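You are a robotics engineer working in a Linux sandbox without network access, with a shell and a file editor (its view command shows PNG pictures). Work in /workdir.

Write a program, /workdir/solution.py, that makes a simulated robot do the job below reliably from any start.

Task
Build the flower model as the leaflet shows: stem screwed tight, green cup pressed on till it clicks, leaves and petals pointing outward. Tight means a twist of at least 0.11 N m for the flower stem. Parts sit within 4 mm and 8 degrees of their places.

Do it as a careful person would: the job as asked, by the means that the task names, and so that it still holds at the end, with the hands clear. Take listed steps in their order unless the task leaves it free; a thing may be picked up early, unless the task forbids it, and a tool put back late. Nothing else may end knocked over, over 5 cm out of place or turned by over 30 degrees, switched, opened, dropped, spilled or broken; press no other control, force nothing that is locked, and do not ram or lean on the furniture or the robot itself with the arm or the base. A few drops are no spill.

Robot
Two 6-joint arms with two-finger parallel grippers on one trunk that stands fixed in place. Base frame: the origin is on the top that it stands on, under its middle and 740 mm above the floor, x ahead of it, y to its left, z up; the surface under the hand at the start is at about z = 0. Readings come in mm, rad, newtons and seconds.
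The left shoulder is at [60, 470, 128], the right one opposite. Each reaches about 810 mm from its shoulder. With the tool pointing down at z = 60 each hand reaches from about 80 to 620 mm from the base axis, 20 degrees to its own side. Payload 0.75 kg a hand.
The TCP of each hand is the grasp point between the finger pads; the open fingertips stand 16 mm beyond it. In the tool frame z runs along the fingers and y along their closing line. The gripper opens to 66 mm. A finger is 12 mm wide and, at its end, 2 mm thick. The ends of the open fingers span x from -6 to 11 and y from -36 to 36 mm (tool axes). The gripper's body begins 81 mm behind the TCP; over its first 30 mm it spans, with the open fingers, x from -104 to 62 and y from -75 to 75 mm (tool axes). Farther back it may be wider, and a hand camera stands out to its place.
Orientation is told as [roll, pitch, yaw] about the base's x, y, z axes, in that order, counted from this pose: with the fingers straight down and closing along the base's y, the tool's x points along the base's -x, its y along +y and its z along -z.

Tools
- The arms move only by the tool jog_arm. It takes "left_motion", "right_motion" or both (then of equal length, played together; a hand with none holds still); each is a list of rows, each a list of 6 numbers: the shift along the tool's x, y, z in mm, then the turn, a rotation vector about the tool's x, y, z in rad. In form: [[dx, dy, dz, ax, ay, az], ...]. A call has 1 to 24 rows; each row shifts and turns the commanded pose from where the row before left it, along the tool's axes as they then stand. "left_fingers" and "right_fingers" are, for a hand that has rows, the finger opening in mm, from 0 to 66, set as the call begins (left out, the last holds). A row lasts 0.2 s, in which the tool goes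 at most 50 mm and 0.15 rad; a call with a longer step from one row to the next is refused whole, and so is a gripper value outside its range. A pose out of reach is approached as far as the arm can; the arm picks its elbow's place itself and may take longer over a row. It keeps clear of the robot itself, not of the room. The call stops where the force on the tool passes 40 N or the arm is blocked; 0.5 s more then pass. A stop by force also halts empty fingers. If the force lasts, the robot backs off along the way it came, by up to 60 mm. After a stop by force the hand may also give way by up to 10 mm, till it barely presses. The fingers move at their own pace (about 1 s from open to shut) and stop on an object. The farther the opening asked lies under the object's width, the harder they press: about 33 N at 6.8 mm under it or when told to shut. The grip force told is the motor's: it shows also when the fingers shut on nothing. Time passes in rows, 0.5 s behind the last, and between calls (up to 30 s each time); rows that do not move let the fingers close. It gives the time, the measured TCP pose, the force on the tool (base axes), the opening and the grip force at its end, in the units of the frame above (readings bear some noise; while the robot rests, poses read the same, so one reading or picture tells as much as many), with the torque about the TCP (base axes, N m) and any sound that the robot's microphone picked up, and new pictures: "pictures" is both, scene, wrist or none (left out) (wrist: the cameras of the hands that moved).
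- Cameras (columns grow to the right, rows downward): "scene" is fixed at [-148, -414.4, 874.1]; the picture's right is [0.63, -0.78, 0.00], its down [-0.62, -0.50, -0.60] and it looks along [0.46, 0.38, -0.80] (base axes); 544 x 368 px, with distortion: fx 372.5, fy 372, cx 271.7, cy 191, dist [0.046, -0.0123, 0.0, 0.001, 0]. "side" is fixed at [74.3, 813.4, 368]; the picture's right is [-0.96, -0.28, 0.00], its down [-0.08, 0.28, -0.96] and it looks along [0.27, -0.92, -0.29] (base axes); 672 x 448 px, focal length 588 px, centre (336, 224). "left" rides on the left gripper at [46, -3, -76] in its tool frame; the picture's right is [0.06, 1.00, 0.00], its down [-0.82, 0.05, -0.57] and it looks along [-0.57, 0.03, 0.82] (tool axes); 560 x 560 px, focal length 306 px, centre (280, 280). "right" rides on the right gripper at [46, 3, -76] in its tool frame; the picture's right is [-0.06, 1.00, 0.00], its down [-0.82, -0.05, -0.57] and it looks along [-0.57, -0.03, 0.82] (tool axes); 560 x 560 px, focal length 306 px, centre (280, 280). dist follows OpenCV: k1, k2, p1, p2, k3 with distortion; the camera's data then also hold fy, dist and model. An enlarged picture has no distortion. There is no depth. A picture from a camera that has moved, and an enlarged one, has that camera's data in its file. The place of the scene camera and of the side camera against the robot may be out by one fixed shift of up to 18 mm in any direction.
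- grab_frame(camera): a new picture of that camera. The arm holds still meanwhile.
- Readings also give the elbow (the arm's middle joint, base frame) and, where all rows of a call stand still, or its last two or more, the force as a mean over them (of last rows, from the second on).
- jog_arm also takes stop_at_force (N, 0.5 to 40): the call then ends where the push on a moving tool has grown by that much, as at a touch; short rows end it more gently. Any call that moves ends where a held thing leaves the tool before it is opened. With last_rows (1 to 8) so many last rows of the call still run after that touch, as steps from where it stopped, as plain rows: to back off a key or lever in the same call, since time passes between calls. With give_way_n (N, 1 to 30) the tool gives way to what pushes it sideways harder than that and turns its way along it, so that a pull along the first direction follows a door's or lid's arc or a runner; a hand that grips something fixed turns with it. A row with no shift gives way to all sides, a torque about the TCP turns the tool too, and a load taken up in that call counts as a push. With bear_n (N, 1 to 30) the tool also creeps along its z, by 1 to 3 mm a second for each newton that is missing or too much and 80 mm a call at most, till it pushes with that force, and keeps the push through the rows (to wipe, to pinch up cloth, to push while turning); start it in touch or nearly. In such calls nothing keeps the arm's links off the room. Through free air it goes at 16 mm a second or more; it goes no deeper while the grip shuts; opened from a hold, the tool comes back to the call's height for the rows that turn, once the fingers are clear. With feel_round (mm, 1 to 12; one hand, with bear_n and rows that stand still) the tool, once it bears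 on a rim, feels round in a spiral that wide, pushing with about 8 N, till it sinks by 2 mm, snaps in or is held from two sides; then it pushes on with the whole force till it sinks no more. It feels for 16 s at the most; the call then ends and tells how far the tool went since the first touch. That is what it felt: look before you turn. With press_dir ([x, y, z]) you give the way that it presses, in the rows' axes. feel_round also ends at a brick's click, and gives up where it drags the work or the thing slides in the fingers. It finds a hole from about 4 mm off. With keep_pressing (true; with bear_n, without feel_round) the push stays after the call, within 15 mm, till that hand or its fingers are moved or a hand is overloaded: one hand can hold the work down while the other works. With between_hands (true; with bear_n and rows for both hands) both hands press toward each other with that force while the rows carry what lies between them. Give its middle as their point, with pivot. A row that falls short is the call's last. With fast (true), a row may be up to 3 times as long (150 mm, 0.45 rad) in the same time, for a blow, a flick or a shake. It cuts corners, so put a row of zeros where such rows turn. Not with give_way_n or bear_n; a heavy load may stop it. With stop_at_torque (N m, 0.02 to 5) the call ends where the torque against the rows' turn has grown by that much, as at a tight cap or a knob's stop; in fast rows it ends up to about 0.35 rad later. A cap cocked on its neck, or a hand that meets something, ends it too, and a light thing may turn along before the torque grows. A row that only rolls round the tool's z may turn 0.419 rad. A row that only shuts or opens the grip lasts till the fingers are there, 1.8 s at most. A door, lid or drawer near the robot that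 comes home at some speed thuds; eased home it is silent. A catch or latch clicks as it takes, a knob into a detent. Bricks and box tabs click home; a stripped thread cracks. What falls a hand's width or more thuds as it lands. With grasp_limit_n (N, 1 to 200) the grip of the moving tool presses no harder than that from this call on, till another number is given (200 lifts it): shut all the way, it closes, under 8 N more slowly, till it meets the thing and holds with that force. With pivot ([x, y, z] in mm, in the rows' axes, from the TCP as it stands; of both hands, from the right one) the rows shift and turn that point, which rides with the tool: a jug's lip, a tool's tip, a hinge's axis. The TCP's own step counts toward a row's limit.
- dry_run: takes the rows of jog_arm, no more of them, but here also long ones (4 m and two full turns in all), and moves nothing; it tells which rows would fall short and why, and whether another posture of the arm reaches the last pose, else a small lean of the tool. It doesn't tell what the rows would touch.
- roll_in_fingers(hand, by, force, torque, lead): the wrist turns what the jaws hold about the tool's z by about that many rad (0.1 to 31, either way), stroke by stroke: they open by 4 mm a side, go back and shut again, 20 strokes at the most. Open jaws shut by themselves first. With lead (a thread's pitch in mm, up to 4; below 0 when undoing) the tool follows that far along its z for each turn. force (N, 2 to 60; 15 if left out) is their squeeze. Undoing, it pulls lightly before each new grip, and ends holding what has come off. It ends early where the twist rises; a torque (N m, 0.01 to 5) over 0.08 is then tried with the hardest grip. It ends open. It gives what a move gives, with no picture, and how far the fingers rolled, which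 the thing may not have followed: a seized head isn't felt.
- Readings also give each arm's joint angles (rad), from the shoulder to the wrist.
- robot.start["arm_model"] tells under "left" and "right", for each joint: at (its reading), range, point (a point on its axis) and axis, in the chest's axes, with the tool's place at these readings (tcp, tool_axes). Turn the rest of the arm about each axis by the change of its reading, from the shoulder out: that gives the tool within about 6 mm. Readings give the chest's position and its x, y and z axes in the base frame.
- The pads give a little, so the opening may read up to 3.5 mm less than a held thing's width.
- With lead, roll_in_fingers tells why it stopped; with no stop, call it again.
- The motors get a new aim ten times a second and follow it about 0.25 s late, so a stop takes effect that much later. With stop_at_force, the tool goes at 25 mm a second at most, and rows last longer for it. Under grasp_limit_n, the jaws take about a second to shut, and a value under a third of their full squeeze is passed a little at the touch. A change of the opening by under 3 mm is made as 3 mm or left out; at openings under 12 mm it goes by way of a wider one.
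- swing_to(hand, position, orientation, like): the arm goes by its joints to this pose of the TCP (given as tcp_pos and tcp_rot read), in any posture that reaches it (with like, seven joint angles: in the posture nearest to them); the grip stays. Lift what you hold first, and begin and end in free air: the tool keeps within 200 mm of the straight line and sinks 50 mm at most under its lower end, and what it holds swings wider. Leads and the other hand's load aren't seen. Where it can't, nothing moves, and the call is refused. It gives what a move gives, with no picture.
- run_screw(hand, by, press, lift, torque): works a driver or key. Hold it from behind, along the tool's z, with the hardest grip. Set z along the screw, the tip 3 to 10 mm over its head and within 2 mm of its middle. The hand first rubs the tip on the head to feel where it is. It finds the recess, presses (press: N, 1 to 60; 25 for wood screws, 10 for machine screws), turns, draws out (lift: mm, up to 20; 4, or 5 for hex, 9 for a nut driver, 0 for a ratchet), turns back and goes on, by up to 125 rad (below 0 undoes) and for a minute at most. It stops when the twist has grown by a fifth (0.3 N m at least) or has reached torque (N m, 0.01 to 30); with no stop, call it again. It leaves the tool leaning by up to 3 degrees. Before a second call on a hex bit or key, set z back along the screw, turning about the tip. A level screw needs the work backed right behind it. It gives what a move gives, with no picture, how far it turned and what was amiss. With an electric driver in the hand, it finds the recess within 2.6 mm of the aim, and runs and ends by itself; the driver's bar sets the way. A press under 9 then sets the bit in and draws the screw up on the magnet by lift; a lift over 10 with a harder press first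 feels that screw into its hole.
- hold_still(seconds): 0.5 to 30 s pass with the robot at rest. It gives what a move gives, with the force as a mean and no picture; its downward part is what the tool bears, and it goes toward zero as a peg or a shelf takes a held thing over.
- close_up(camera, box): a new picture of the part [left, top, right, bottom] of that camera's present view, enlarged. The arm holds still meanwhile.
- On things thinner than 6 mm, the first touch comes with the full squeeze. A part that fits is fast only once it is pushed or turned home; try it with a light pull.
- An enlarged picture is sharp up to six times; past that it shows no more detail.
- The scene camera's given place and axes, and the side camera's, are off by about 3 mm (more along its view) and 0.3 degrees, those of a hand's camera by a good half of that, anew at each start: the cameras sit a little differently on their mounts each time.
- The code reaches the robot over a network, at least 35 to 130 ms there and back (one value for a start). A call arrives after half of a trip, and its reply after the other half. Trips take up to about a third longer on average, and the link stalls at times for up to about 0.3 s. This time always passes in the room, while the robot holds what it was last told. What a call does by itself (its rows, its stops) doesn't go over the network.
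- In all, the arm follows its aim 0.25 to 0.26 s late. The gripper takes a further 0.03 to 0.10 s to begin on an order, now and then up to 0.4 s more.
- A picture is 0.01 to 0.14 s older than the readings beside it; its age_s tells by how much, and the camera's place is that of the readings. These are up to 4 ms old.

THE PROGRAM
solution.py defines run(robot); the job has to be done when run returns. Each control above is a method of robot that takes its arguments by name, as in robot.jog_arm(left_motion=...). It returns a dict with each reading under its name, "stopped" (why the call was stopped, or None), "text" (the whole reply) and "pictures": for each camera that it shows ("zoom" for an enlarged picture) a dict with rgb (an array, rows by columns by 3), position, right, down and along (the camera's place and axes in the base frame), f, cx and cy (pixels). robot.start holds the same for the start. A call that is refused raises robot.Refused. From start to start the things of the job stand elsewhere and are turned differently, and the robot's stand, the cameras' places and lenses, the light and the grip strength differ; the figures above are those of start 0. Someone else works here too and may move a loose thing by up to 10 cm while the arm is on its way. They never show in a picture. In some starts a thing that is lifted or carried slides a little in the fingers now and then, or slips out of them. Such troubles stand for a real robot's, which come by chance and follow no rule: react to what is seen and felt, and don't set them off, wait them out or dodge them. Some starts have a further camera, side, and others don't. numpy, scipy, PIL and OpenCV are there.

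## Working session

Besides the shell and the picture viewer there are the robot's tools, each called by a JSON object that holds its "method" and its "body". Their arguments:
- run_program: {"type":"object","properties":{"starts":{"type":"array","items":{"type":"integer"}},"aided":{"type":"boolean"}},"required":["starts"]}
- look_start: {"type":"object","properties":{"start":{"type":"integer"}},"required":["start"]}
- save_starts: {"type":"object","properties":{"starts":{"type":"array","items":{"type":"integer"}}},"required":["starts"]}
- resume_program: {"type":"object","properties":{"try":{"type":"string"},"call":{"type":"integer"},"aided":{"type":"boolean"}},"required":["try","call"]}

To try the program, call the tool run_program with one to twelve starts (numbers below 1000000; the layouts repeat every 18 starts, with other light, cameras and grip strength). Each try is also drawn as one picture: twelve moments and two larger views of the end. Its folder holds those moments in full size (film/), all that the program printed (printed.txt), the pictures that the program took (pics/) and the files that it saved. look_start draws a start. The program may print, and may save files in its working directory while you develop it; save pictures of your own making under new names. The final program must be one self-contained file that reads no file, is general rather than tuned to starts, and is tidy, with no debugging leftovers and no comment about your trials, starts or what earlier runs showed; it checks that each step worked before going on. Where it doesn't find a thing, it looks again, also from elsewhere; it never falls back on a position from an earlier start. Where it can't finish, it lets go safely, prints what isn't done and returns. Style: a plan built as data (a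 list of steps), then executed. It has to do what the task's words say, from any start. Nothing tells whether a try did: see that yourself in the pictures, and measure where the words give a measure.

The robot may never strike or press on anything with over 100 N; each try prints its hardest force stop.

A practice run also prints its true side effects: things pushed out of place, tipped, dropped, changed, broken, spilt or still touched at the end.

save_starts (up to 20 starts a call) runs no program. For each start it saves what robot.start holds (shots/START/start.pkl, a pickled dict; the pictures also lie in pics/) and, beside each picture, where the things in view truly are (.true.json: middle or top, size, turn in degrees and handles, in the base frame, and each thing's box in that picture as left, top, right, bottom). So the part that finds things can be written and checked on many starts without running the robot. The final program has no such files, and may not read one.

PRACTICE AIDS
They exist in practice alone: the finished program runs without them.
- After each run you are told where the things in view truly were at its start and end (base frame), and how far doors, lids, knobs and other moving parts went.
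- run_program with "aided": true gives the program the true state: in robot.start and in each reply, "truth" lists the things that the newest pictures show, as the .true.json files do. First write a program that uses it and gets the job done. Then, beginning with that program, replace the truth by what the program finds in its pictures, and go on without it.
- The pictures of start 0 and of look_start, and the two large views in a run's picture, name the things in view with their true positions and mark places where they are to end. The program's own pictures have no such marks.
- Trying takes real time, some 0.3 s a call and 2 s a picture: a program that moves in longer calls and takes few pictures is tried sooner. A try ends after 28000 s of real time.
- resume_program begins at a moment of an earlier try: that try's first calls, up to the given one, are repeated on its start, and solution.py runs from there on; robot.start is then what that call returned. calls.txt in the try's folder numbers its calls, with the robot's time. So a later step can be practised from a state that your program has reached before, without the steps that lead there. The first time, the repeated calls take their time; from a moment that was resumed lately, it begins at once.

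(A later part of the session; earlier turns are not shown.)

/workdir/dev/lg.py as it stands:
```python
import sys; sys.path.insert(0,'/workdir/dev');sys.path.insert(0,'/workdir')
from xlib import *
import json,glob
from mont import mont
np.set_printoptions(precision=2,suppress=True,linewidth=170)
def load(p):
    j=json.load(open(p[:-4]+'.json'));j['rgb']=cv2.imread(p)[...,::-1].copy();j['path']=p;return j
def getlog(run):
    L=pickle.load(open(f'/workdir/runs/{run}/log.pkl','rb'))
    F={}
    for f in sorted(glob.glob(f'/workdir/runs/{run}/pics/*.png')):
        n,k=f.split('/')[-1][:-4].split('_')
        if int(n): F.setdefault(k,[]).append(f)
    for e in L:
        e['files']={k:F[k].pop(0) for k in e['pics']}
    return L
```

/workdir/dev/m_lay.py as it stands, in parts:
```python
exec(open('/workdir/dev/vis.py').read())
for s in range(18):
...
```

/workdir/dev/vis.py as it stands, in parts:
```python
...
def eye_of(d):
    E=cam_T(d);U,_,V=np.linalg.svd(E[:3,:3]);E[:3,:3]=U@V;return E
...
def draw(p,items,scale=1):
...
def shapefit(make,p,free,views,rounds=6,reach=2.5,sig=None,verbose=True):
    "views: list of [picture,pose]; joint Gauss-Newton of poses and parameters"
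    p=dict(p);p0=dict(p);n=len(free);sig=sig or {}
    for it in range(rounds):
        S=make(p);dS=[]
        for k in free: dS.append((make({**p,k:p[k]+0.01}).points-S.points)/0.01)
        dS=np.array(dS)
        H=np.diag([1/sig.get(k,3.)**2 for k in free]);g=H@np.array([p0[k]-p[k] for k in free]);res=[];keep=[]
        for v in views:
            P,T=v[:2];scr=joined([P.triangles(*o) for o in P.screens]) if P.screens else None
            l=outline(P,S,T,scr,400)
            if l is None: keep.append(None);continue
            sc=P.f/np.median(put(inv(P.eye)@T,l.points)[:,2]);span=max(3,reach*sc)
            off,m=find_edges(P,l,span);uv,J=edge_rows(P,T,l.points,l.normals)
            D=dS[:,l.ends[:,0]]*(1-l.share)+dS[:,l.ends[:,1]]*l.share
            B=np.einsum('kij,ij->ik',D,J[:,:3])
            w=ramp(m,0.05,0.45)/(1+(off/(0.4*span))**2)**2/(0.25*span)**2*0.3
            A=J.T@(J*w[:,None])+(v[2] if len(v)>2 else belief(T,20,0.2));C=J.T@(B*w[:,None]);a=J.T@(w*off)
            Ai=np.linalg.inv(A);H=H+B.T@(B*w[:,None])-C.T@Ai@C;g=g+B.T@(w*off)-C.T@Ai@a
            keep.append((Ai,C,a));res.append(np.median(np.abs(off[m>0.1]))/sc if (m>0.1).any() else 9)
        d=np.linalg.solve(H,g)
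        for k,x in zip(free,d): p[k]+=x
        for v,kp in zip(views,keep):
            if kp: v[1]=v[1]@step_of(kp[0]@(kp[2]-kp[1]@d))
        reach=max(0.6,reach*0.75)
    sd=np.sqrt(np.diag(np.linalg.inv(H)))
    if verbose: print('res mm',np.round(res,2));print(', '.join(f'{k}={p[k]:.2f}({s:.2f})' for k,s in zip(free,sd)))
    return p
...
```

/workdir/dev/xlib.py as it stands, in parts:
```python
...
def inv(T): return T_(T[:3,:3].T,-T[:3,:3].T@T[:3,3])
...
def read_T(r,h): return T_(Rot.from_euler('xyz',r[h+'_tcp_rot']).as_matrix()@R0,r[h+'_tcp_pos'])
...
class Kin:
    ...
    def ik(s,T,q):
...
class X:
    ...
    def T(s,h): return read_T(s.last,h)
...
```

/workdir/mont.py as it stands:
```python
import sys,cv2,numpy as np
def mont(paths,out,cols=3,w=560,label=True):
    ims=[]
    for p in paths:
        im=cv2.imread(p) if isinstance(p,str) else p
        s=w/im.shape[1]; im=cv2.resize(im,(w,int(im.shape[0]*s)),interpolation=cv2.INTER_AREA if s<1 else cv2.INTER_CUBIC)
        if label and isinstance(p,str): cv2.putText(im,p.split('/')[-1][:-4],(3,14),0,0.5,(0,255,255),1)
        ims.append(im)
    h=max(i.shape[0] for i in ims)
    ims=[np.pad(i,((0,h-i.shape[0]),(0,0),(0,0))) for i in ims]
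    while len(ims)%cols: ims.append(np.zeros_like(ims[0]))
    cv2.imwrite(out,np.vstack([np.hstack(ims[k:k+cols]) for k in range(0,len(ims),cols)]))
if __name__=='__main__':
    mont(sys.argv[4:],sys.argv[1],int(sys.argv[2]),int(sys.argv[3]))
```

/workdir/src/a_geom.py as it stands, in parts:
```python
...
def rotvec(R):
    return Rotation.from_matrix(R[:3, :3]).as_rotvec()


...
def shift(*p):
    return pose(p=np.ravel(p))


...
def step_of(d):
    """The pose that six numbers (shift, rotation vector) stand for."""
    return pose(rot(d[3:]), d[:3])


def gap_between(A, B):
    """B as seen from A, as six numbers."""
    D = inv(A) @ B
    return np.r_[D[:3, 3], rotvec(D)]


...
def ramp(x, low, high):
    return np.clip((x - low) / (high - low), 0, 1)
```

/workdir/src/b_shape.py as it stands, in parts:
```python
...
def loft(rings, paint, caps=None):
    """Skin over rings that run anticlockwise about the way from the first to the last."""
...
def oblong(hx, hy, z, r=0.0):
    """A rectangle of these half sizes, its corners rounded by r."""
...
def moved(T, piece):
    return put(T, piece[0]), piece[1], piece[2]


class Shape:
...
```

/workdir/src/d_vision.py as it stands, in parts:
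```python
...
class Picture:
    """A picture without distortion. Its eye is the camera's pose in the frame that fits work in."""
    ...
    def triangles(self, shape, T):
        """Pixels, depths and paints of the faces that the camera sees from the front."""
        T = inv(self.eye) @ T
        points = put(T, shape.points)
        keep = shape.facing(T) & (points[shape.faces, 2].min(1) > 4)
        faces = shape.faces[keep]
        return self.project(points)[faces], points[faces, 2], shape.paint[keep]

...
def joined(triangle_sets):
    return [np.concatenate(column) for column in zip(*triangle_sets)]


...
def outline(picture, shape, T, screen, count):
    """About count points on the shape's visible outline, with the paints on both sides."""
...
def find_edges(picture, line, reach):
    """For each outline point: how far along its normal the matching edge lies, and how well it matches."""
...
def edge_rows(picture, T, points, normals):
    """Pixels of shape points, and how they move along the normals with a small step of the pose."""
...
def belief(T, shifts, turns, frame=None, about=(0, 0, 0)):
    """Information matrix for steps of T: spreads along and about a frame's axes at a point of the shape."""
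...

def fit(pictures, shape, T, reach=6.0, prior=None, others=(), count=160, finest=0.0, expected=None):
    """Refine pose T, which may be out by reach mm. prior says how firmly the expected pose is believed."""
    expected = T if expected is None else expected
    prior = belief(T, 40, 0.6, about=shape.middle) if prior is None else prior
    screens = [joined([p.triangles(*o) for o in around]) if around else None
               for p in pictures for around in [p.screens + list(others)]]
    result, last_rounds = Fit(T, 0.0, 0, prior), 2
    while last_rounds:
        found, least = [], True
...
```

View /workdir/v/a.png

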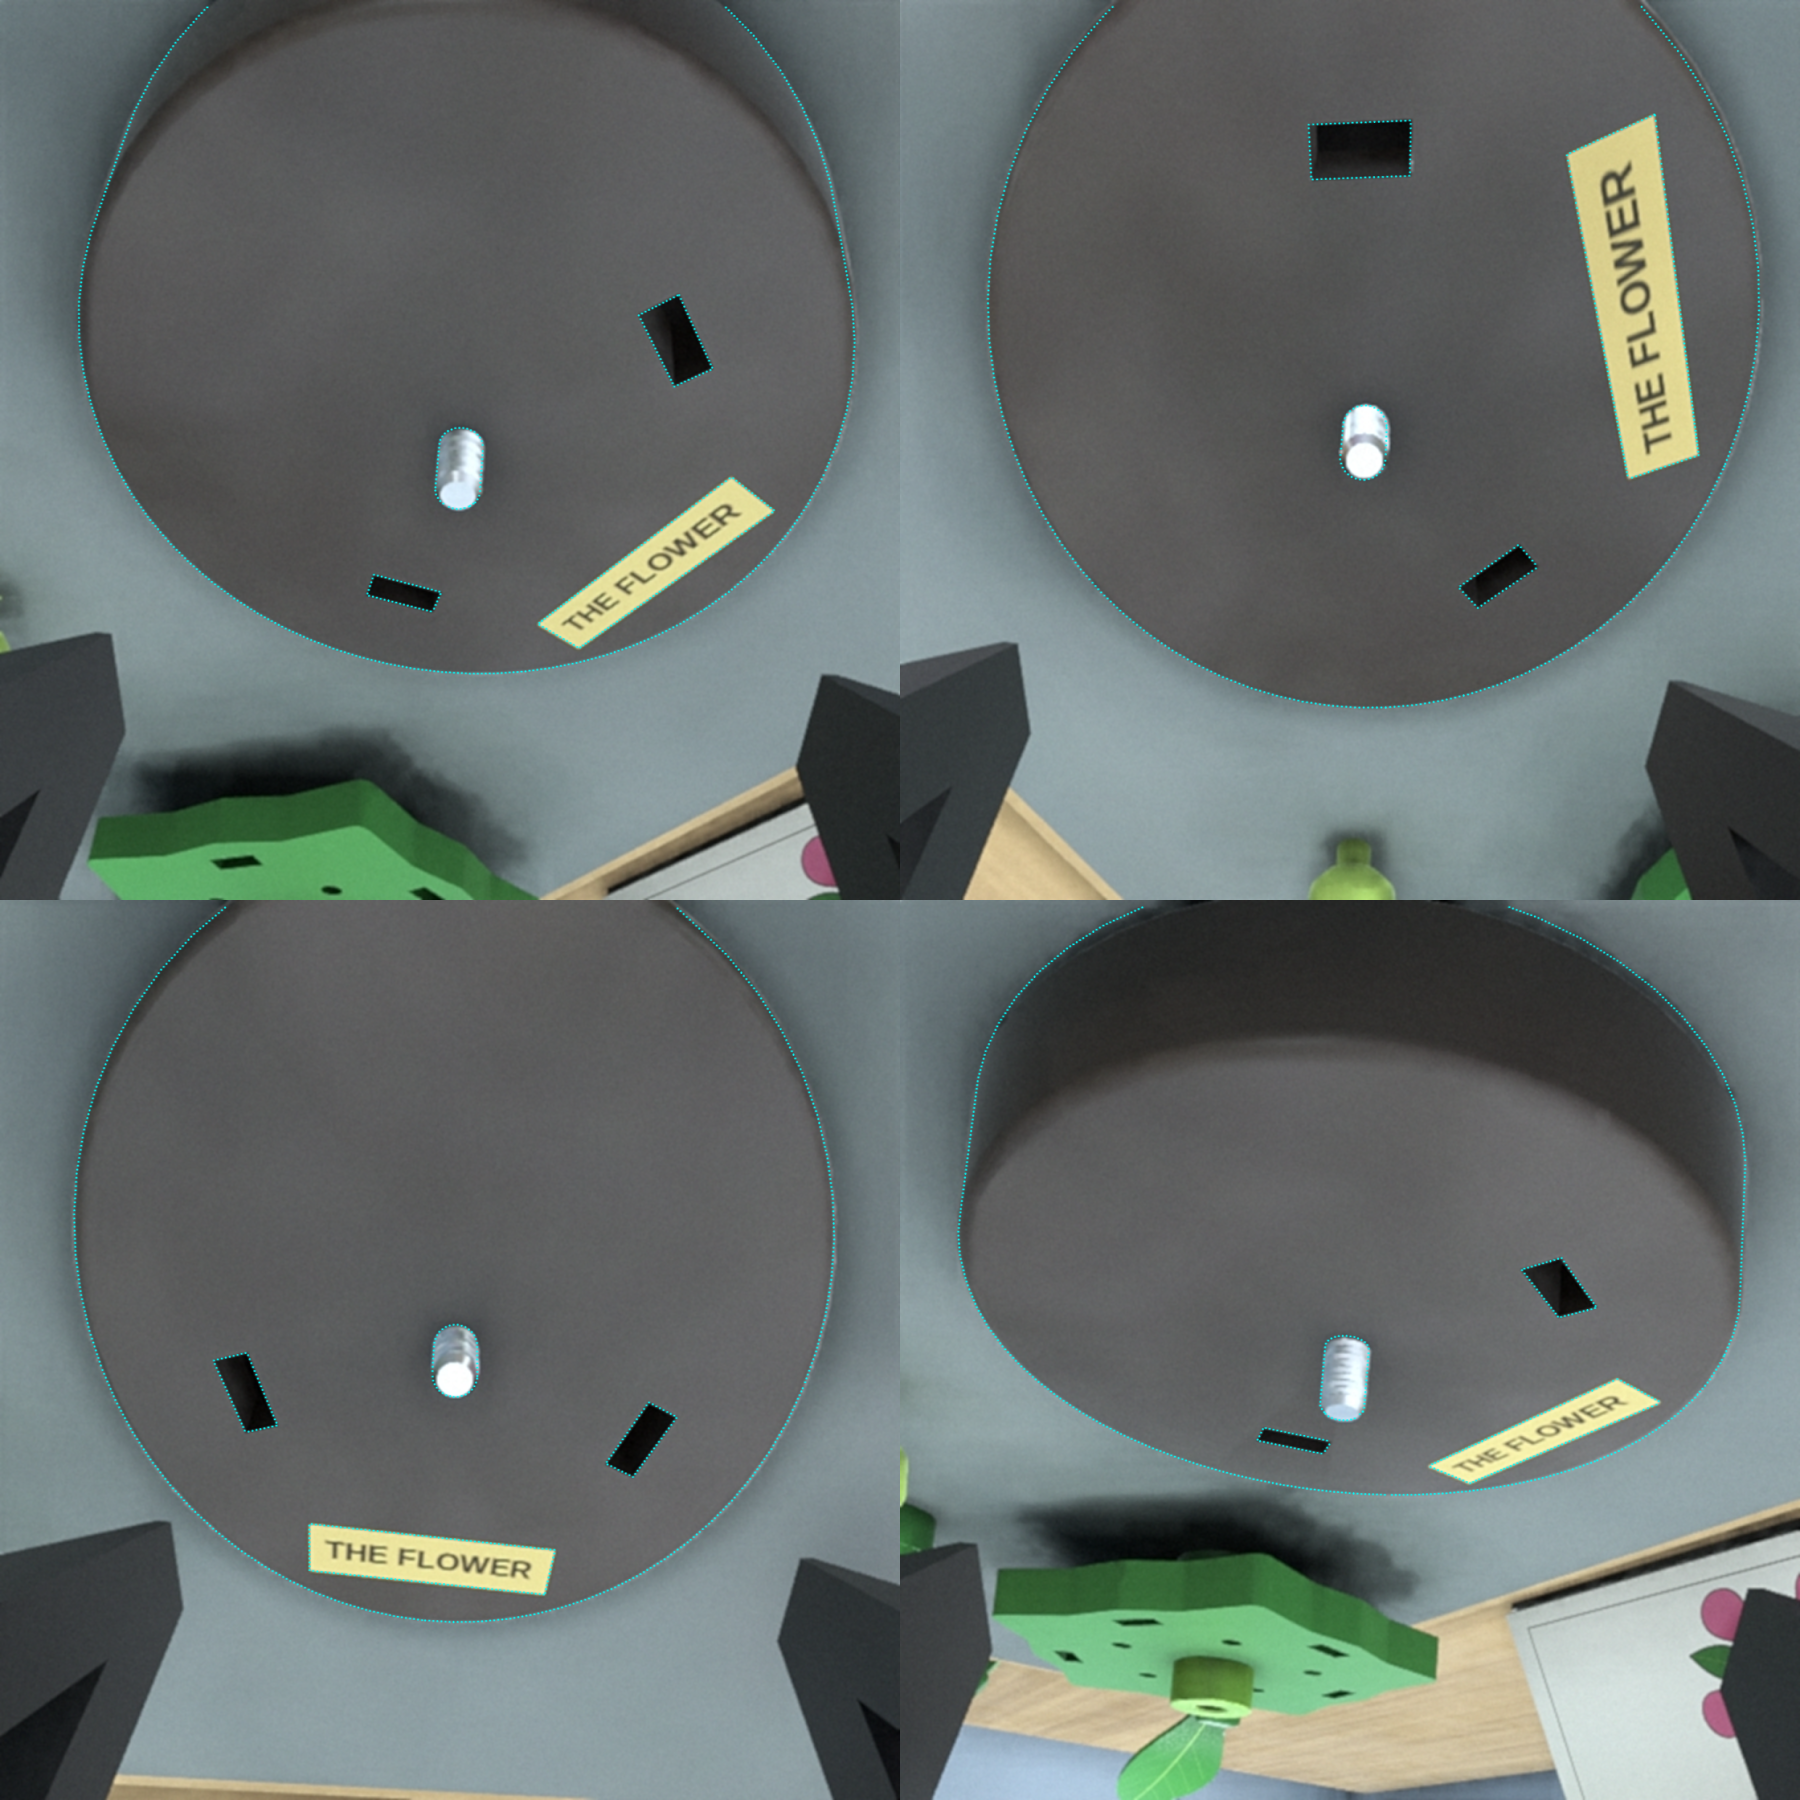

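```bash
cd /workdir && rm -f v/*.png; python - <<'E'
import cv2,numpy as np
from mont import mont
P='runs/006_start0/pics/'
ims=[]
for n in ('175_left','177_left','181_left','187_right','191_right','193_right'):
    im=cv2.imread(P+n+'.png');im=(255*(im/255.)**0.5).astype(np.uint8);ims.append(im)
mont(ims,'v/a.png',3,660)
E
```

```text
(no output)
```

View /workdir/v/a.png

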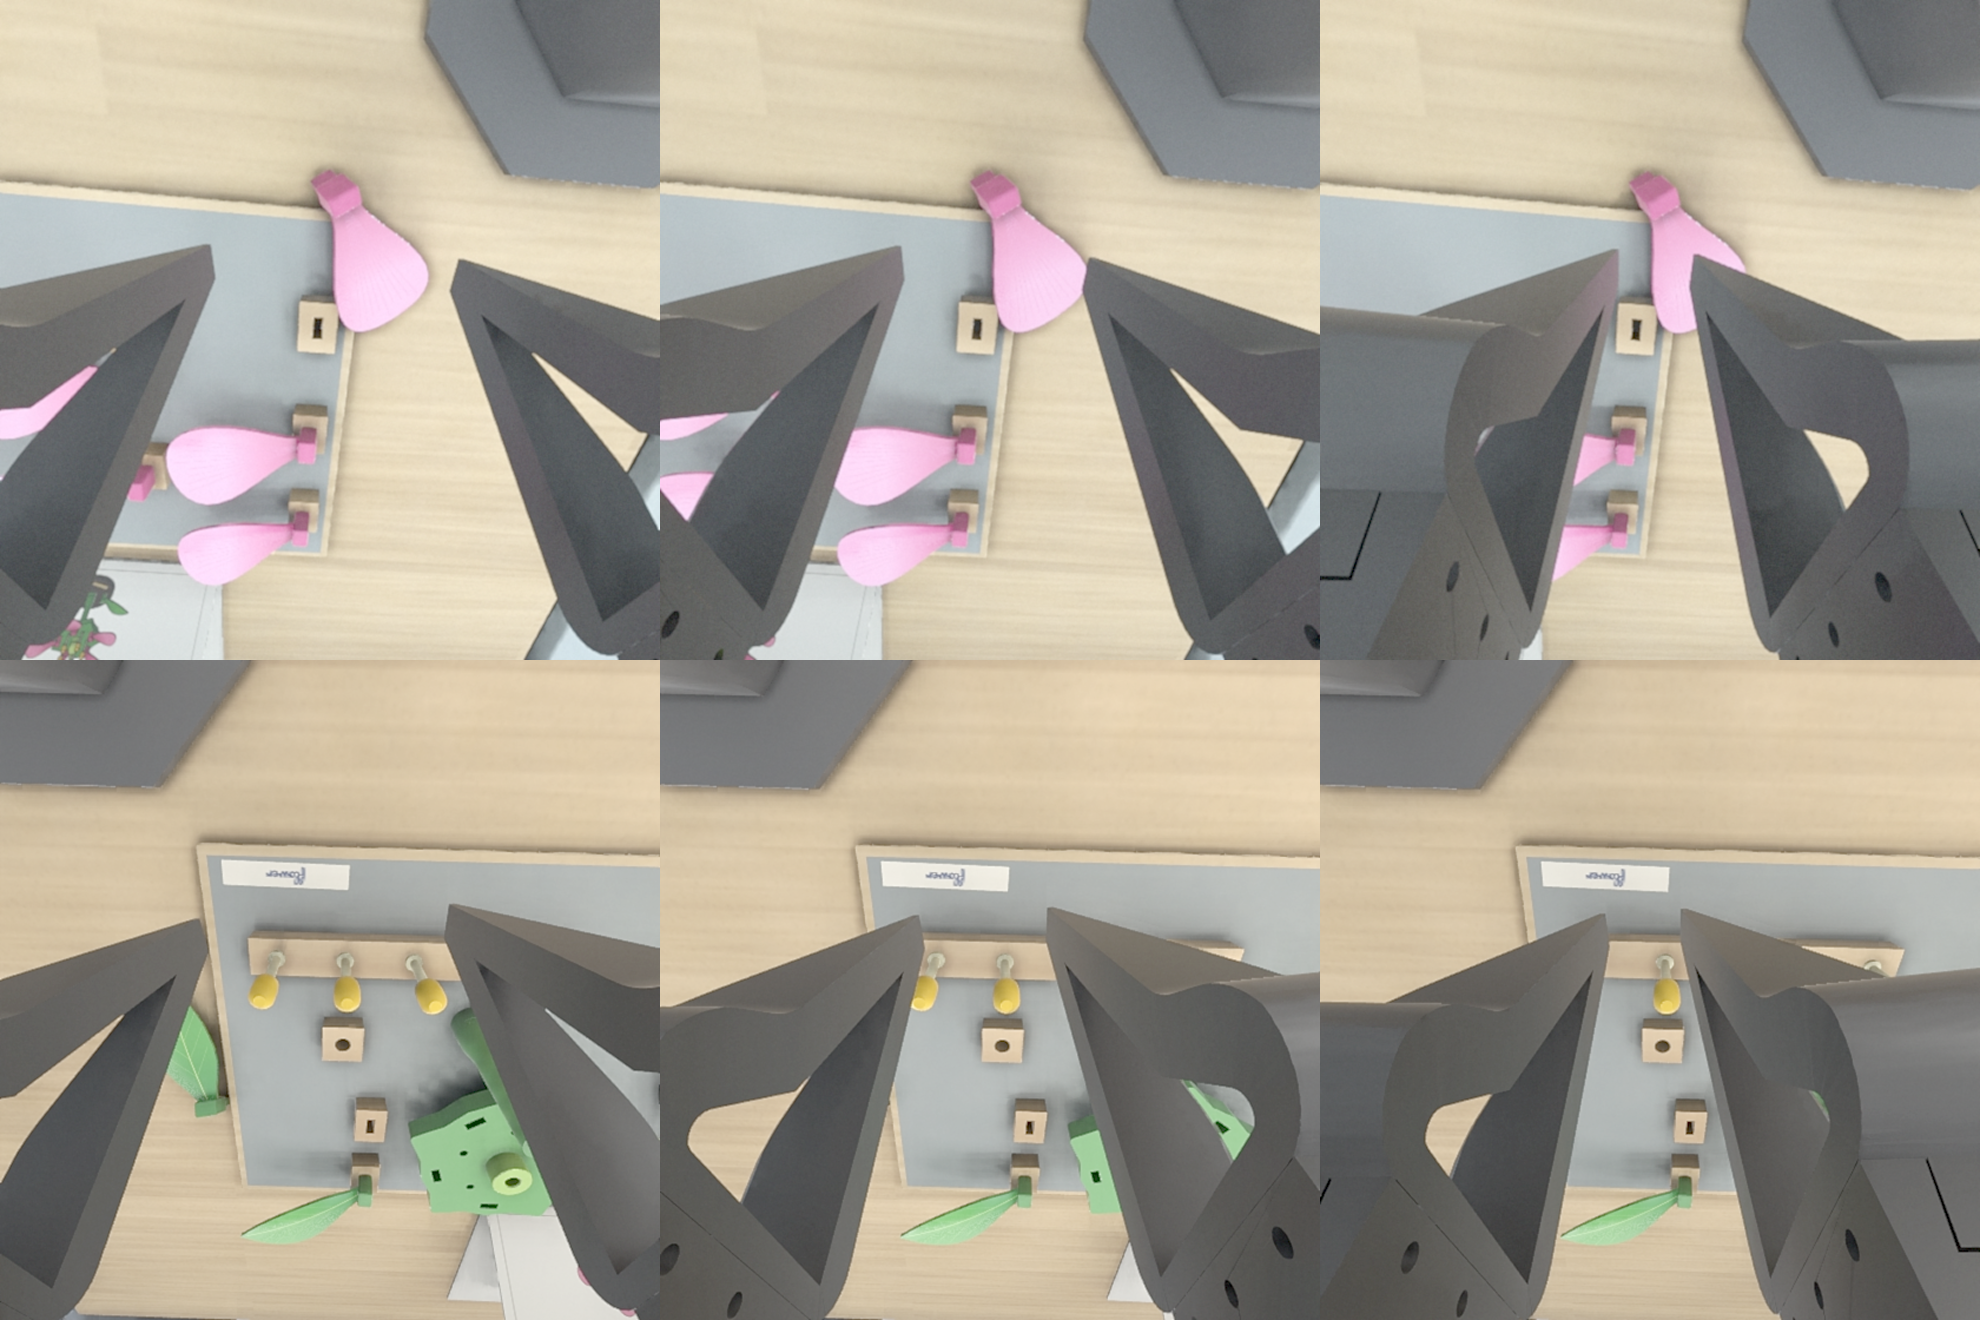

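```bash
cd /workdir && cat > dev/m_fing.py <<'E'
exec(open('/workdir/dev/vis.py').read())
def fingers(p,gap):
    out=[]
    for s in(1,-1):
        rings=[]
        for z,x0,x1,t,y0 in((-45,p['b0'],p['b1'],p['t1'],p['y1']),(p['zt'],p['a0'],p['a1'],p['t0'],p['y0'])):
            ya,yb=sorted((s*(gap/2+y0),s*(gap/2+y0+t)))
            rings.append([[x1,yb,z],[x0,yb,z],[x0,ya,z],[x1,ya,z]])
        out.append(loft(rings,'finger',('blank','finger')))
    return Shape(*out)
def root(gap): return Shape(*[moved(shift(0,s*(gap/2+30),0),loft([oblong(23,30,-75),oblong(23,30,-58)],'blank')) for s in(1,-1)])
p=dict(a0=-6,a1=6,b0=-23,b1=23,t0=2,t1=18,zt=16,y0=0,y1=0)
L=getlog('006_start0');V=[]
for e in L:
    if e['tag']=='finger':
        k,f=list(e['files'].items())[0];h=e['kw'].get('camera',k)
        d=load(f);P=Picture(d,inv(read_T(e,h))@eye_of(d));P.gap=e[h+'_finger_gap'];P.key=(0,h);V.append(P)
for s in range(1,18):
    st=pickle.load(open(f'shots/{s}/start.pkl','rb'))
    for h in('left','right'):
        d=st['pictures'][h];P=Picture(d,inv(read_T(st,h))@eye_of(d));P.gap=st[h+'_finger_gap'];P.key=(s,h);V.append(P)
keys=sorted({P.key for P in V});Ts={k:np.eye(4) for k in keys};free=list(p)
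for P in V: P.screens=[(root(P.gap),np.eye(4))]
reach=5
for it in range(12):
    n=len(free);H=np.zeros((n+6*len(keys),)*2);g=np.zeros(len(H));H[:n,:n]=np.eye(n)/25;res=[]
    for i,k in enumerate(keys):
        sl=slice(n+6*i,n+6*i+6);B=belief(Ts[k],1.8,0.2*DEG,about=(46,0,-76));H[sl,sl]+=B;g[sl]+=B@gap_between(Ts[k],np.eye(4))
    for P in V:
        S=fingers(p,P.gap);T=Ts[P.key];dS=np.array([(fingers({**p,k:p[k]+.01},P.gap).points-S.points)/.01 for k in free])
        l=outline(P,S,T,joined([P.triangles(*o) for o in P.screens]),300)
        keep=l.points[:,2]>-25;l=Outline(*(c[keep] for c in l))
        span=max(3,reach*P.f/90);off,m=find_edges(P,l,span);uv,J=edge_rows(P,T,l.points,l.normals)
        D=dS[:,l.ends[:,0]]*(1-l.share)+dS[:,l.ends[:,1]]*l.share
        A=np.zeros((len(off),len(H)));A[:,:n]=np.einsum('kij,ij->ik',D,J[:,:3]);i=keys.index(P.key);A[:,n+6*i:n+6*i+6]=J
        w=ramp(m,.05,.45)/(1+(off/(.4*span))**2)**2/(.25*span)**2*.3
        H+=A.T@(A*w[:,None]);g+=A.T@(w*off);res.append(np.median(np.abs(off[m>.1])))
    d=np.linalg.solve(H,g)
    for k,x in zip(free,d):p[k]+=x
    for i,k in enumerate(keys):Ts[k]=Ts[k]@step_of(d[n+6*i:n+6*i+6])
    reach=max(.5,reach*.7)
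print({k:round(v,2) for k,v in p.items()},np.sqrt(np.diag(np.linalg.inv(H)))[:n]);print(np.round(res,2))
D=np.array([np.r_[put(Ts[k],[46,0,-76])-[46,0,-76],rotvec(Ts[k])/DEG] for k in keys]);print(D.mean(0),D.std(0));print(D[:8]);print([P.gap for P in V[:20]])
mont([draw(P,[(fingers(p,P.gap),Ts[P.key])],1) for P in V[0:20:3]+V[24:26]],'v/a.png',3,560)
E
rm -f v/*.png; python dev/m_fing.py
```

```text
{'a0': np.float64(-1.37), 'a1': np.float64(8.45), 'b0': np.float64(-23.56), 'b1': np.float64(19.97), 't0': np.float64(2.21), 't1': np.float64(25.23), 'zt': np.float64(16.03), 'y0': np.float64(-0.05), 'y1': np.float64(6.17)} [0.31 0.31 0.35 0.32 0.12 0.39 0.32 0.03 0.07]
[0.33 0.23 0.35 0.37 0.16 0.42 0.15 0.27 0.2  0.12 0.17 0.11 0.1  0.16 0.22 0.26 0.08 0.43 0.14 0.28 0.08 0.04 0.09 0.09 0.08 0.07 0.07 0.06 0.08 0.07 0.11 0.08 0.05
 0.05 0.07 0.07 0.07 0.08 0.07 0.05 0.09 0.07 0.07 0.08 0.08 0.05 0.07 0.08 0.19 0.05 0.09 0.35 0.07 0.06]
[ 0.    0.09  0.   -0.   -0.    0.  ] [1.12 1.08 1.69 0.08 0.06 0.13]
[[ 0.03  1.63 -1.26  0.22 -0.06  0.06]
 [ 0.76 -1.9  -2.22 -0.08  0.06 -0.04]
 [ 1.23  2.19  1.18  0.05 -0.05 -0.02]
 [-1.64  2.02  1.25 -0.06 -0.01 -0.09]
 [ 0.45 -0.48  1.67  0.06  0.06  0.15]
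 [-0.16 -0.79 -3.11 -0.02 -0.07 -0.16]
 [-1.28  0.13  2.39  0.16  0.   -0.05]
 [ 2.23 -1.17 -1.27 -0.01 -0.08 -0.09]]
[65.9, 65.9, 50.0, 50.0, 34.0, 34.0, 20.0, 20.0, 10.0, 10.0, 65.9, 65.9, 50.0, 50.0, 34.0, 34.0, 20.0, 20.0, 10.0, 10.0]
```

View /workdir/v/a.png

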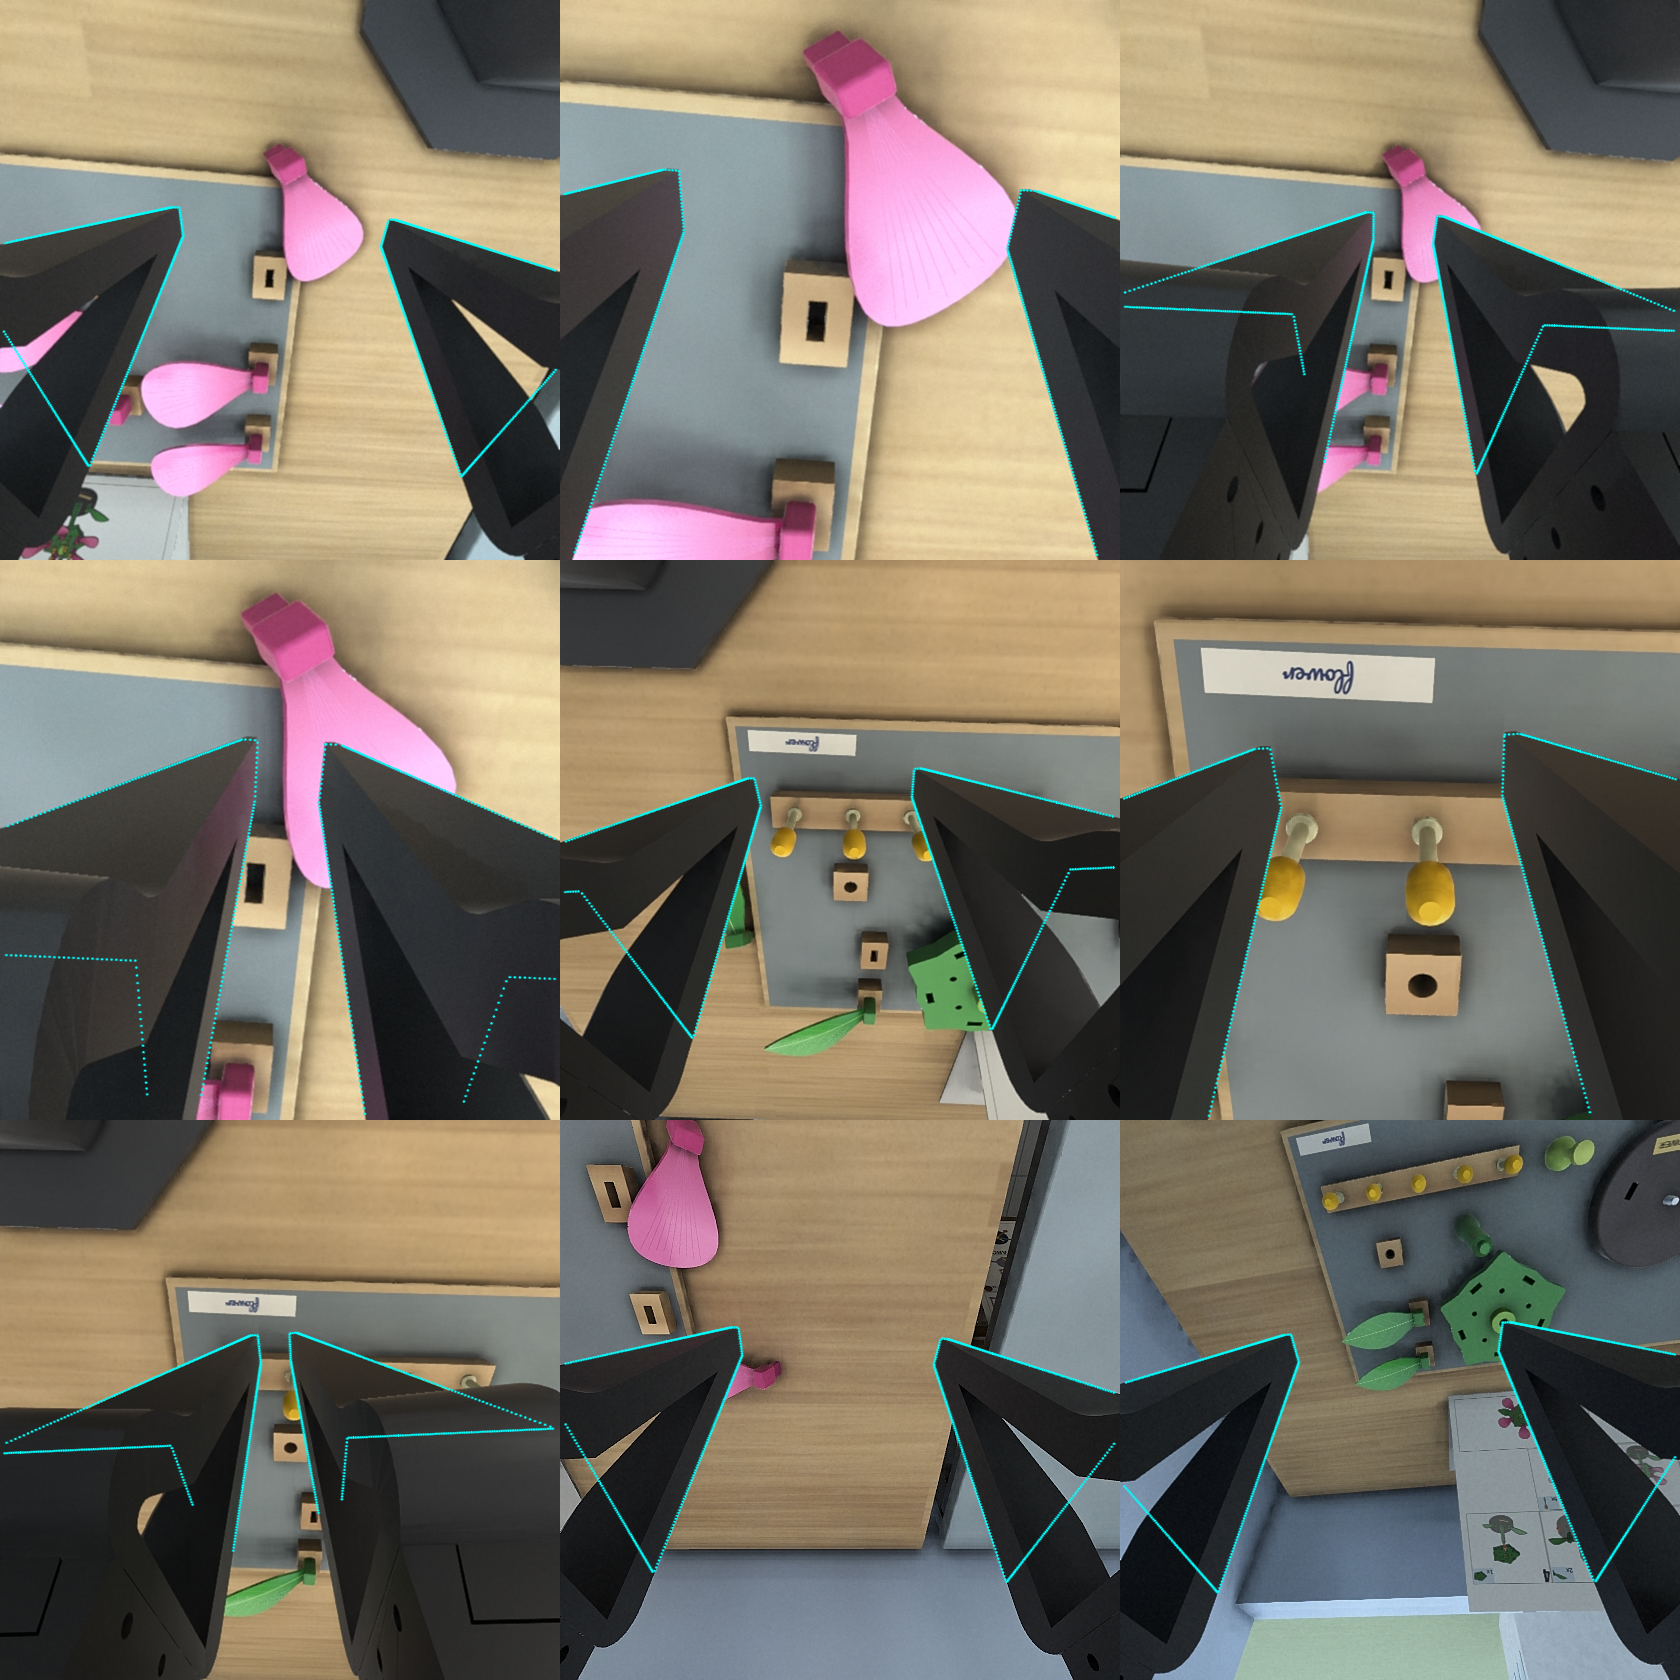

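```bash
cd /workdir && cat dev/m_fr.py; python - <<'E'
exec(open('/workdir/dev/vis.py').read())
L=getlog('006_start0');st=pickle.load(open('shots/0/start.pkl','rb'));K=Kin(st['arm_model']['left'],np.array([0,0,128.]))
print(st['arm_model']['left'])
for e in L:
    if e['tag']=='loopA':
        q=np.array(e['left_joint angles'])[[0,1,3,4,5,6]];c,_=K.ik(e['cmd']['left'],q);qt,_=K.ik(read_T(e,'left'),q)
        print(c/DEG,(c-q)/DEG,(qt-q)/DEG,e['left_tcp_pos'])
print(L[3]['text'])
E
```

```text
exec(open('/workdir/dev/vis.py').read())
L=getlog('006_start0');s0=pickle.load(open(f'/workdir/shots/0/start.pkl','rb'));K=Kin(s0['arm_model']['left'],np.array([0,0,128.]))
for nm in 'AB':
  k=0
  for e in L:
    if e['tag'][-1:]==nm:
        q=np.array(e['left_joint angles'])[[0,1,3,4,5,6]];q,_=K.ik(read_T(e,'left'),q);qc,_=K.ik(e['cmd']['left'],q);k+=1
        if k%3==0 or e['tag'][0]!='l': print(e['tag'],((qc-q)/DEG),(e['cmd']['left'][:3,3]-e['left_tcp_pos']).round(1),e['left_ft_force'])
{'at': [1.09834, 0.57299, 0.0, 0.7374, 0.00017, 1.84865, 1.0917], 'range': [[-3.05433, 3.05433], [-1.81514, 1.22173], [0.0, 0.0], [0.03491, 3.10669], [-3.05433, 3.05433], [-1.8326, 2.19911], [-3.05433, 3.05433]], 'point': [[60.0, 470.0, -48.0], [60.0, 470.0, 0.0], [60.0, 470.0, 0.0], [156.8, 280.6, 219.8], [244.7, 108.5, 271.3], [288.7, 22.5, 297.1], [287.9, 24.1, 192.4]], 'axis': [[0.0, 0.0, -1.0], [0.8904, 0.4551, 0.0], [0.0, 0.0, 0.0], [0.8904, 0.4551, 0.0], [-0.4398, 0.8604, -0.2575], [0.8905, 0.4551, -0.0002], [0.0081, -0.0155, 0.9998]], 'slides': [False, False, False, False, False, False, False], 'tcp': [287.2, 25.6, 97.4], 'tool_axes': [[-1.0, 0.0057, 0.0074], [0.0058, 0.9999, 0.0154], [-0.0073, 0.0155, -0.9999]]}
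[61.6  17.15 75.35 -0.05 78.15  1.58] [ 0.01 -0.73 -0.23  0.12  0.17 -0.03] [ 0.01  0.   -0.01 -0.07  0.03 -0.01] [288.1, 49.9, 179.8]
[61.8  17.35 75.55  0.15 78.35  1.78] [ 0.21 -0.53 -0.03  0.04  0.03  0.17] [ 0.03 -0.03  0.11 -0.08 -0.12  0.06] [286.6, 50.4, 179.3]
[62.   17.55 75.75  0.35 78.55  1.98] [ 0.18 -0.33 -0.46 -0.05  0.23  0.2 ] [-0.   -0.01 -0.06 -0.1   0.02  0.15] [283.3, 51.1, 176.4]
[62.2  17.75 75.95  0.55 78.75  2.18] [ 0.09 -0.13 -0.37  0.27  0.25  0.06] [-0.03  0.03 -0.01  0.07  0.04 -0.01] [280.7, 51.2, 175.1]
[62.4  17.95 76.15  0.75 78.95  2.38] [ 0.18 -0.27 -0.23  0.06  0.05  0.2 ] [-0.    0.03 -0.01 -0.09  0.03  0.1 ] [278.3, 51.4, 171.8]
[62.6  18.15 76.35  0.95 79.15  2.58] [ 0.32 -0.13 -0.37  0.03  0.25  0.29] [ 0.04 -0.01  0.01  0.04  0.03 -0.04] [275.8, 51.7, 169.6]
[62.8  18.35 76.55  1.15 79.35  2.78] [ 0.01 -0.27 -0.34  0.18  0.05 -0.14] [-0.01 -0.03  0.07 -0.03 -0.08 -0.09] [271.7, 51.5, 165.5]
[63.   18.55 76.75  1.35 79.55  2.98] [ 0.21 -0.13 -0.14  0.15  0.25  0.06] [ 0.01  0.06  0.06  0.03 -0.   -0.  ] [270.6, 51.1, 164.4]
[63.2  18.75 76.95  1.55 79.75  3.18] [ 0.12 -0.16 -0.23  0.23  0.05 -0.14] [ 0.04  0.01  0.02 -0.07 -0.03 -0.01] [267.2, 51.8, 161.5]
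[63.4  18.95 77.15  1.75 79.95  3.38] [ 0.32  0.04 -0.55  0.15  0.25 -0.  ] [ 0.06 -0.    0.07 -0.04 -0.04  0.  ] [265.1, 53.3, 158.5]
[63.6  19.15 77.35  1.95 80.15  3.58] [ 0.12 -0.33 -0.35  0.18 -0.12 -0.15] [-0.01  0.04  0.04  0.08 -0.02 -0.03] [261.0, 53.1, 153.6]
[63.8  19.35 77.55  2.15 80.35  3.78] [ 0.32 -0.13 -0.26  0.15  0.14  0.05] [ 0.01  0.02  0.01  0.04  0.07 -0.16] [260.1, 53.2, 153.3]
[63.6  19.15 77.35  1.95 80.15  3.58] [ 0.   -0.33 -0.58  0.06 -0.06 -0.15] [-0.04  0.03 -0.03  0.09  0.   -0.09] [259.8, 53.1, 152.9]
[63.4  18.95 77.15  1.75 79.95  3.38] [-0.2  -0.65 -0.55  0.03 -0.32 -0.35] [-0.02 -0.11  0.11  0.02 -0.05 -0.03] [260.5, 53.1, 153.5]
[63.2  18.75 76.95  1.55 79.75  3.18] [-0.11 -0.85 -0.63 -0.17 -0.24 -0.32] [-0.01 -0.08  0.17  0.02 -0.01 -0.09] [263.1, 53.1, 153.6]
[63.   18.55 76.75  1.35 79.55  2.98] [-0.31 -1.05 -0.66  0.03 -0.15 -0.4 ] [-0.02  0.04 -0.14 -0.02  0.09  0.03] [265.7, 51.4, 155.2]
[62.8  18.35 76.55  1.15 79.35  2.78] [-0.11 -1.25 -0.57 -0.17  0.17 -0.32] [ 0.05 -0.04  0.04 -0.05  0.06  0.04] [269.2, 50.6, 156.6]
[62.6  18.15 76.35  0.95 79.15  2.58] [-0.19 -1.33 -0.77 -0.02 -0.15 -0.4 ] [ 0.01  0.04  0.06  0.14 -0.04 -0.03] [270.8, 51.6, 156.7]
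[62.4  17.95 76.15  0.75 78.95  2.38] [-0.22 -1.53 -0.86  0.18 -0.06 -0.31] [-0.01  0.09 -0.04  0.01 -0.01  0.04] [274.6, 51.5, 157.5]
[62.2  17.75 75.95  0.55 78.75  2.18] [-0.31 -1.73 -0.94 -0.02 -0.15 -0.34] [-0.05 -0.06  0.11  0.02 -0.12 -0.06] [276.0, 51.6, 158.6]
[62.   17.55 75.75  0.35 78.55  1.98] [-0.22 -1.87 -0.74 -0.22 -0.35 -0.14] [-0.07 -0.01  0.02  0.04 -0.01 -0.08] [278.9, 51.3, 161.4]
[61.8  17.35 75.55  0.15 78.35  1.78] [-0.31 -1.67 -0.83  0.04 -0.15 -0.23] [-0.04 -0.02  0.03  0.01 -0.05 -0.02] [281.8, 50.9, 165.5]
[61.6  17.15 75.35 -0.05 78.15  1.58] [-0.1  -1.64 -0.97 -0.16 -0.17 -0.03] [-0.05  0.    0.12 -0.02 -0.11 -0.02] [285.1, 52.1, 167.1]
[61.4  16.95 75.15 -0.25 77.95  1.38] [-0.02 -1.73 -0.77 -0.36 -0.14  0.06] [-0.03  0.05  0.03 -0.06 -0.    0.01] [288.3, 51.2, 170.5]
[61.2  16.75 74.95 -0.45 77.75  1.18] [-0.22 -1.87 -0.63 -0.16 -0.23 -0.14] [-0.07 -0.01  0.11 -0.   -0.02 -0.08] [290.3, 50.7, 173.0]
[61.   16.55 74.75 -0.65 77.55  0.98] [-0.07 -1.84 -0.65 -0.08 -0.26 -0.11] [ 0.08  0.02  0.02 -0.11 -0.    0.05] [293.5, 50.9, 176.3]
[60.8  16.35 74.55 -0.85 77.35  0.78] [-0.1  -1.87 -0.74 -0.28 -0.23 -0.02] [ 0.02 -0.01  0.05 -0.09 -0.01  0.1 ] [295.6, 51.0, 178.6]
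[60.6  16.15 74.35 -1.05 77.15  0.58] [-0.3  -1.73 -0.94  0.04 -0.14 -0.22] [-0.01 -0.01  0.06 -0.02 -0.08 -0.  ] [297.6, 51.1, 181.6]
[60.4  15.95 74.15 -1.25 76.95  0.38] [-0.22 -1.53 -0.97 -0.16  0.06 -0.14] [-0.08  0.11 -0.12  0.04  0.1  -0.07] [300.9, 50.9, 186.2]
[60.2  15.75 73.95 -1.45 76.75  0.18] [-0.19 -1.67 -1.05 -0.07 -0.14 -0.11] [ 0.07 -0.    0.01 -0.09  0.01 -0.05] [302.7, 51.9, 187.6]
[60.   15.55 73.75 -1.65 76.55 -0.02] [ 0.01 -1.52 -1.14 -0.27  0.06  0.09] [ 0.06  0.03  0.09 -0.06 -0.04 -0.05] [306.3, 52.4, 190.8]
[59.8  15.35 73.55 -1.85 76.35 -0.22] [-0.19 -1.72 -0.65 -0.13 -0.26 -0.05] [-0.03  0.05 -0.04  0.09  0.05 -0.15] [308.6, 51.2, 195.3]
[59.6  15.15 73.35 -2.05 76.15 -0.42] [-0.21 -1.87 -0.68 -0.16 -0.23 -0.02] [-0.04  0.03 -0.05  0.01  0.14 -0.03] [311.2, 51.5, 197.2]
[59.4  14.95 73.15 -2.25 75.95 -0.62] [-0.18 -1.44 -0.88 -0.07  0.03 -0.11] [ 0.03  0.05 -0.01  0.07  0.02 -0.06] [313.6, 51.7, 202.7]
[59.6  15.15 73.35 -2.05 76.15 -0.42] [ 0.02 -1.24 -0.68 -0.04  0.06  0.15] [ 0.06  0.01  0.02 -0.08 -0.03  0.13] [313.0, 52.0, 202.7]
[59.8  15.35 73.55 -1.85 76.35 -0.22] [ 0.22 -1.04 -0.65  0.04  0.38  0.29] [ 0.03 -0.03  0.1  -0.06 -0.01 -0.04] [312.5, 52.4, 201.6]
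[60.   15.55 73.75 -1.65 76.55 -0.02] [ 0.19 -0.84 -0.68  0.13  0.58  0.27] [-0.01  0.04 -0.13 -0.01  0.15 -0.01] [310.4, 51.7, 200.8]
[60.2  15.75 73.95 -1.45 76.75  0.18] [ 0.1  -0.64 -0.65  0.16  0.37  0.18] [-0.04  0.02  0.01  0.03  0.05 -0.  ] [306.9, 52.1, 198.9]
[60.4  15.95 74.15 -1.25 76.95  0.38] [ 0.3  -0.44 -0.68  0.13  0.46  0.26] [ 0.02 -0.04  0.01  0.02 -0.02 -0.11] [305.3, 52.4, 197.9]
[60.6  16.15 74.35 -1.05 77.15  0.58] [ 0.21 -0.24 -0.65  0.15  0.37  0.29] [ 0.    0.01 -0.06  0.06  0.02  0.04] [302.0, 52.1, 196.7]
[60.8  16.35 74.55 -0.85 77.35  0.78] [ 0.18 -0.04 -0.63  0.07  0.46  0.38] [-0.05  0.02  0.09  0.03 -0.03  0.03] [299.3, 52.1, 194.6]
[61.   16.55 74.75 -0.65 77.55  0.98] [ 0.21  0.05 -0.83  0.04  0.54  0.29] [-0.02  0.03  0.07  0.04 -0.02  0.  ] [296.3, 52.3, 191.2]
[61.2  16.75 74.95 -0.45 77.75  1.18] [ 0.18 -0.27 -0.63 -0.05  0.34  0.2 ] [-0.05  0.   -0.05  0.05  0.13  0.02] [293.5, 51.8, 187.5]
[61.4  16.95 75.15 -0.25 77.95  1.38] [ 0.1  -0.12 -0.43  0.15  0.26  0.  ] [-0.01  0.04  0.13 -0.07 -0.08  0.02] [291.1, 51.4, 185.6]
[61.6  17.15 75.35 -0.05 78.15  1.58] [ 0.3   0.08 -0.74  0.07  0.46  0.09] [ 0.06 -0.01  0.14 -0.03 -0.17  0.07] [288.8, 52.1, 183.0]
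[61.8  17.35 75.55  0.15 78.35  1.78] [-0.02 -0.13 -0.66  0.27  0.26 -0.23] [-0.08  0.07 -0.03  0.07  0.03 -0.15] [285.1, 51.7, 179.0]
[62.   17.55 75.75  0.35 78.55  1.98] [ 0.18 -0.04 -0.46  0.18  0.34 -0.03] [-0.04  0.09  0.02  0.06 -0.11 -0.05] [284.0, 51.1, 177.6]
[62.2  17.75 75.95  0.55 78.75  2.18] [ 0.21 -0.24 -0.66 -0.02  0.25  0.06] [-0.   -0.04  0.09 -0.04 -0.05 -0.01] [280.2, 52.2, 172.6]
[62.4  17.95 76.15  0.75 78.95  2.38] [ 0.01 -0.27 -0.63  0.18  0.34 -0.14] [ 0.01 -0.06  0.13 -0.06 -0.08  0.01] [276.8, 51.5, 169.6]
[62.6  18.15 76.35  0.95 79.15  2.58] [ 0.21 -0.07 -0.77  0.15  0.43  0.06] [-0.02 -0.02  0.01  0.02 -0.07 -0.08] [275.5, 52.3, 168.0]
[62.8  18.35 76.55  1.15 79.35  2.78] [ 0.29  0.13 -1.03  0.06  0.63  0.09] [ 0.02  0.03  0.    0.08 -0.08 -0.05] [272.5, 52.7, 165.1]
[63.   18.55 76.75  1.35 79.55  2.98] [ 0.09  0.04 -0.95  0.26  0.65 -0.23] [ 0.07 -0.08  0.13 -0.05 -0.09 -0.03] [269.0, 52.5, 162.3]
[63.2  18.75 76.95  1.55 79.75  3.18] [ 0.18 -0.04 -0.86  0.06  0.34  0.08] [0.01 0.02 0.02 0.02 0.01 0.01] [266.3, 53.3, 159.0]
[63.4  18.95 77.15  1.75 79.95  3.38] [-0.02 -0.07 -0.66  0.26  0.37 -0.12] [-0.03 -0.03  0.11  0.07 -0.05  0.08] [263.2, 52.5, 157.0]
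[63.6  19.15 77.35  1.95 80.15  3.58] [ 0.18  0.07 -0.98  0.06  0.57  0.08] [-0.01 -0.04 -0.03 -0.06  0.02  0.06] [261.4, 53.6, 154.6]
[63.8  19.35 77.55  2.15 80.35  3.78] [-0.02  0.16 -0.95  0.15  0.65 -0.23] [ 0.05  0.03  0.03 -0.1   0.04 -0.06] [257.2, 53.1, 151.8]
time: 4.6
left_tcp_pos: [286.6, 50.4, 179.3]
left_tcp_rot: [-0.005, -0.145, -1.045]
left_ft_force: [1.2, -2.0, 1.7]
left_moment: [-0.11, -0.2, -0.02]
left_finger_gap: 65.9
left_grasp_force: 0.1
left_joint angles: [1.075, 0.312, 0.0, 1.319, 0.002, 1.367, 0.028]
left_elbow: [131.0, 338.9, 395.2]
right_tcp_pos: [401.4, -428.9, 266.1]
right_tcp_rot: [-0.002, 0.014, 0.002]
right_ft_force: [2.5, 1.3, 1.6]
right_moment: [-0.06, 0.12, -0.05]
right_finger_gap: 65.9
right_grasp_force: 0.1
right_joint angles: [0.12, -0.035, 0.0, 1.487, 0.0, 1.703, 0.119]
right_elbow: [108.1, -464.3, 429.9]
left joints allow a turn about the tool's z of: [2.967, -2.967]
chest position: [0.0, 0.1, 127.8]
chest axes: [[1.0, 0.0, 0.0], [0.0, 1.0, 0.0], [0.0, 0.0, 1.0]]
```

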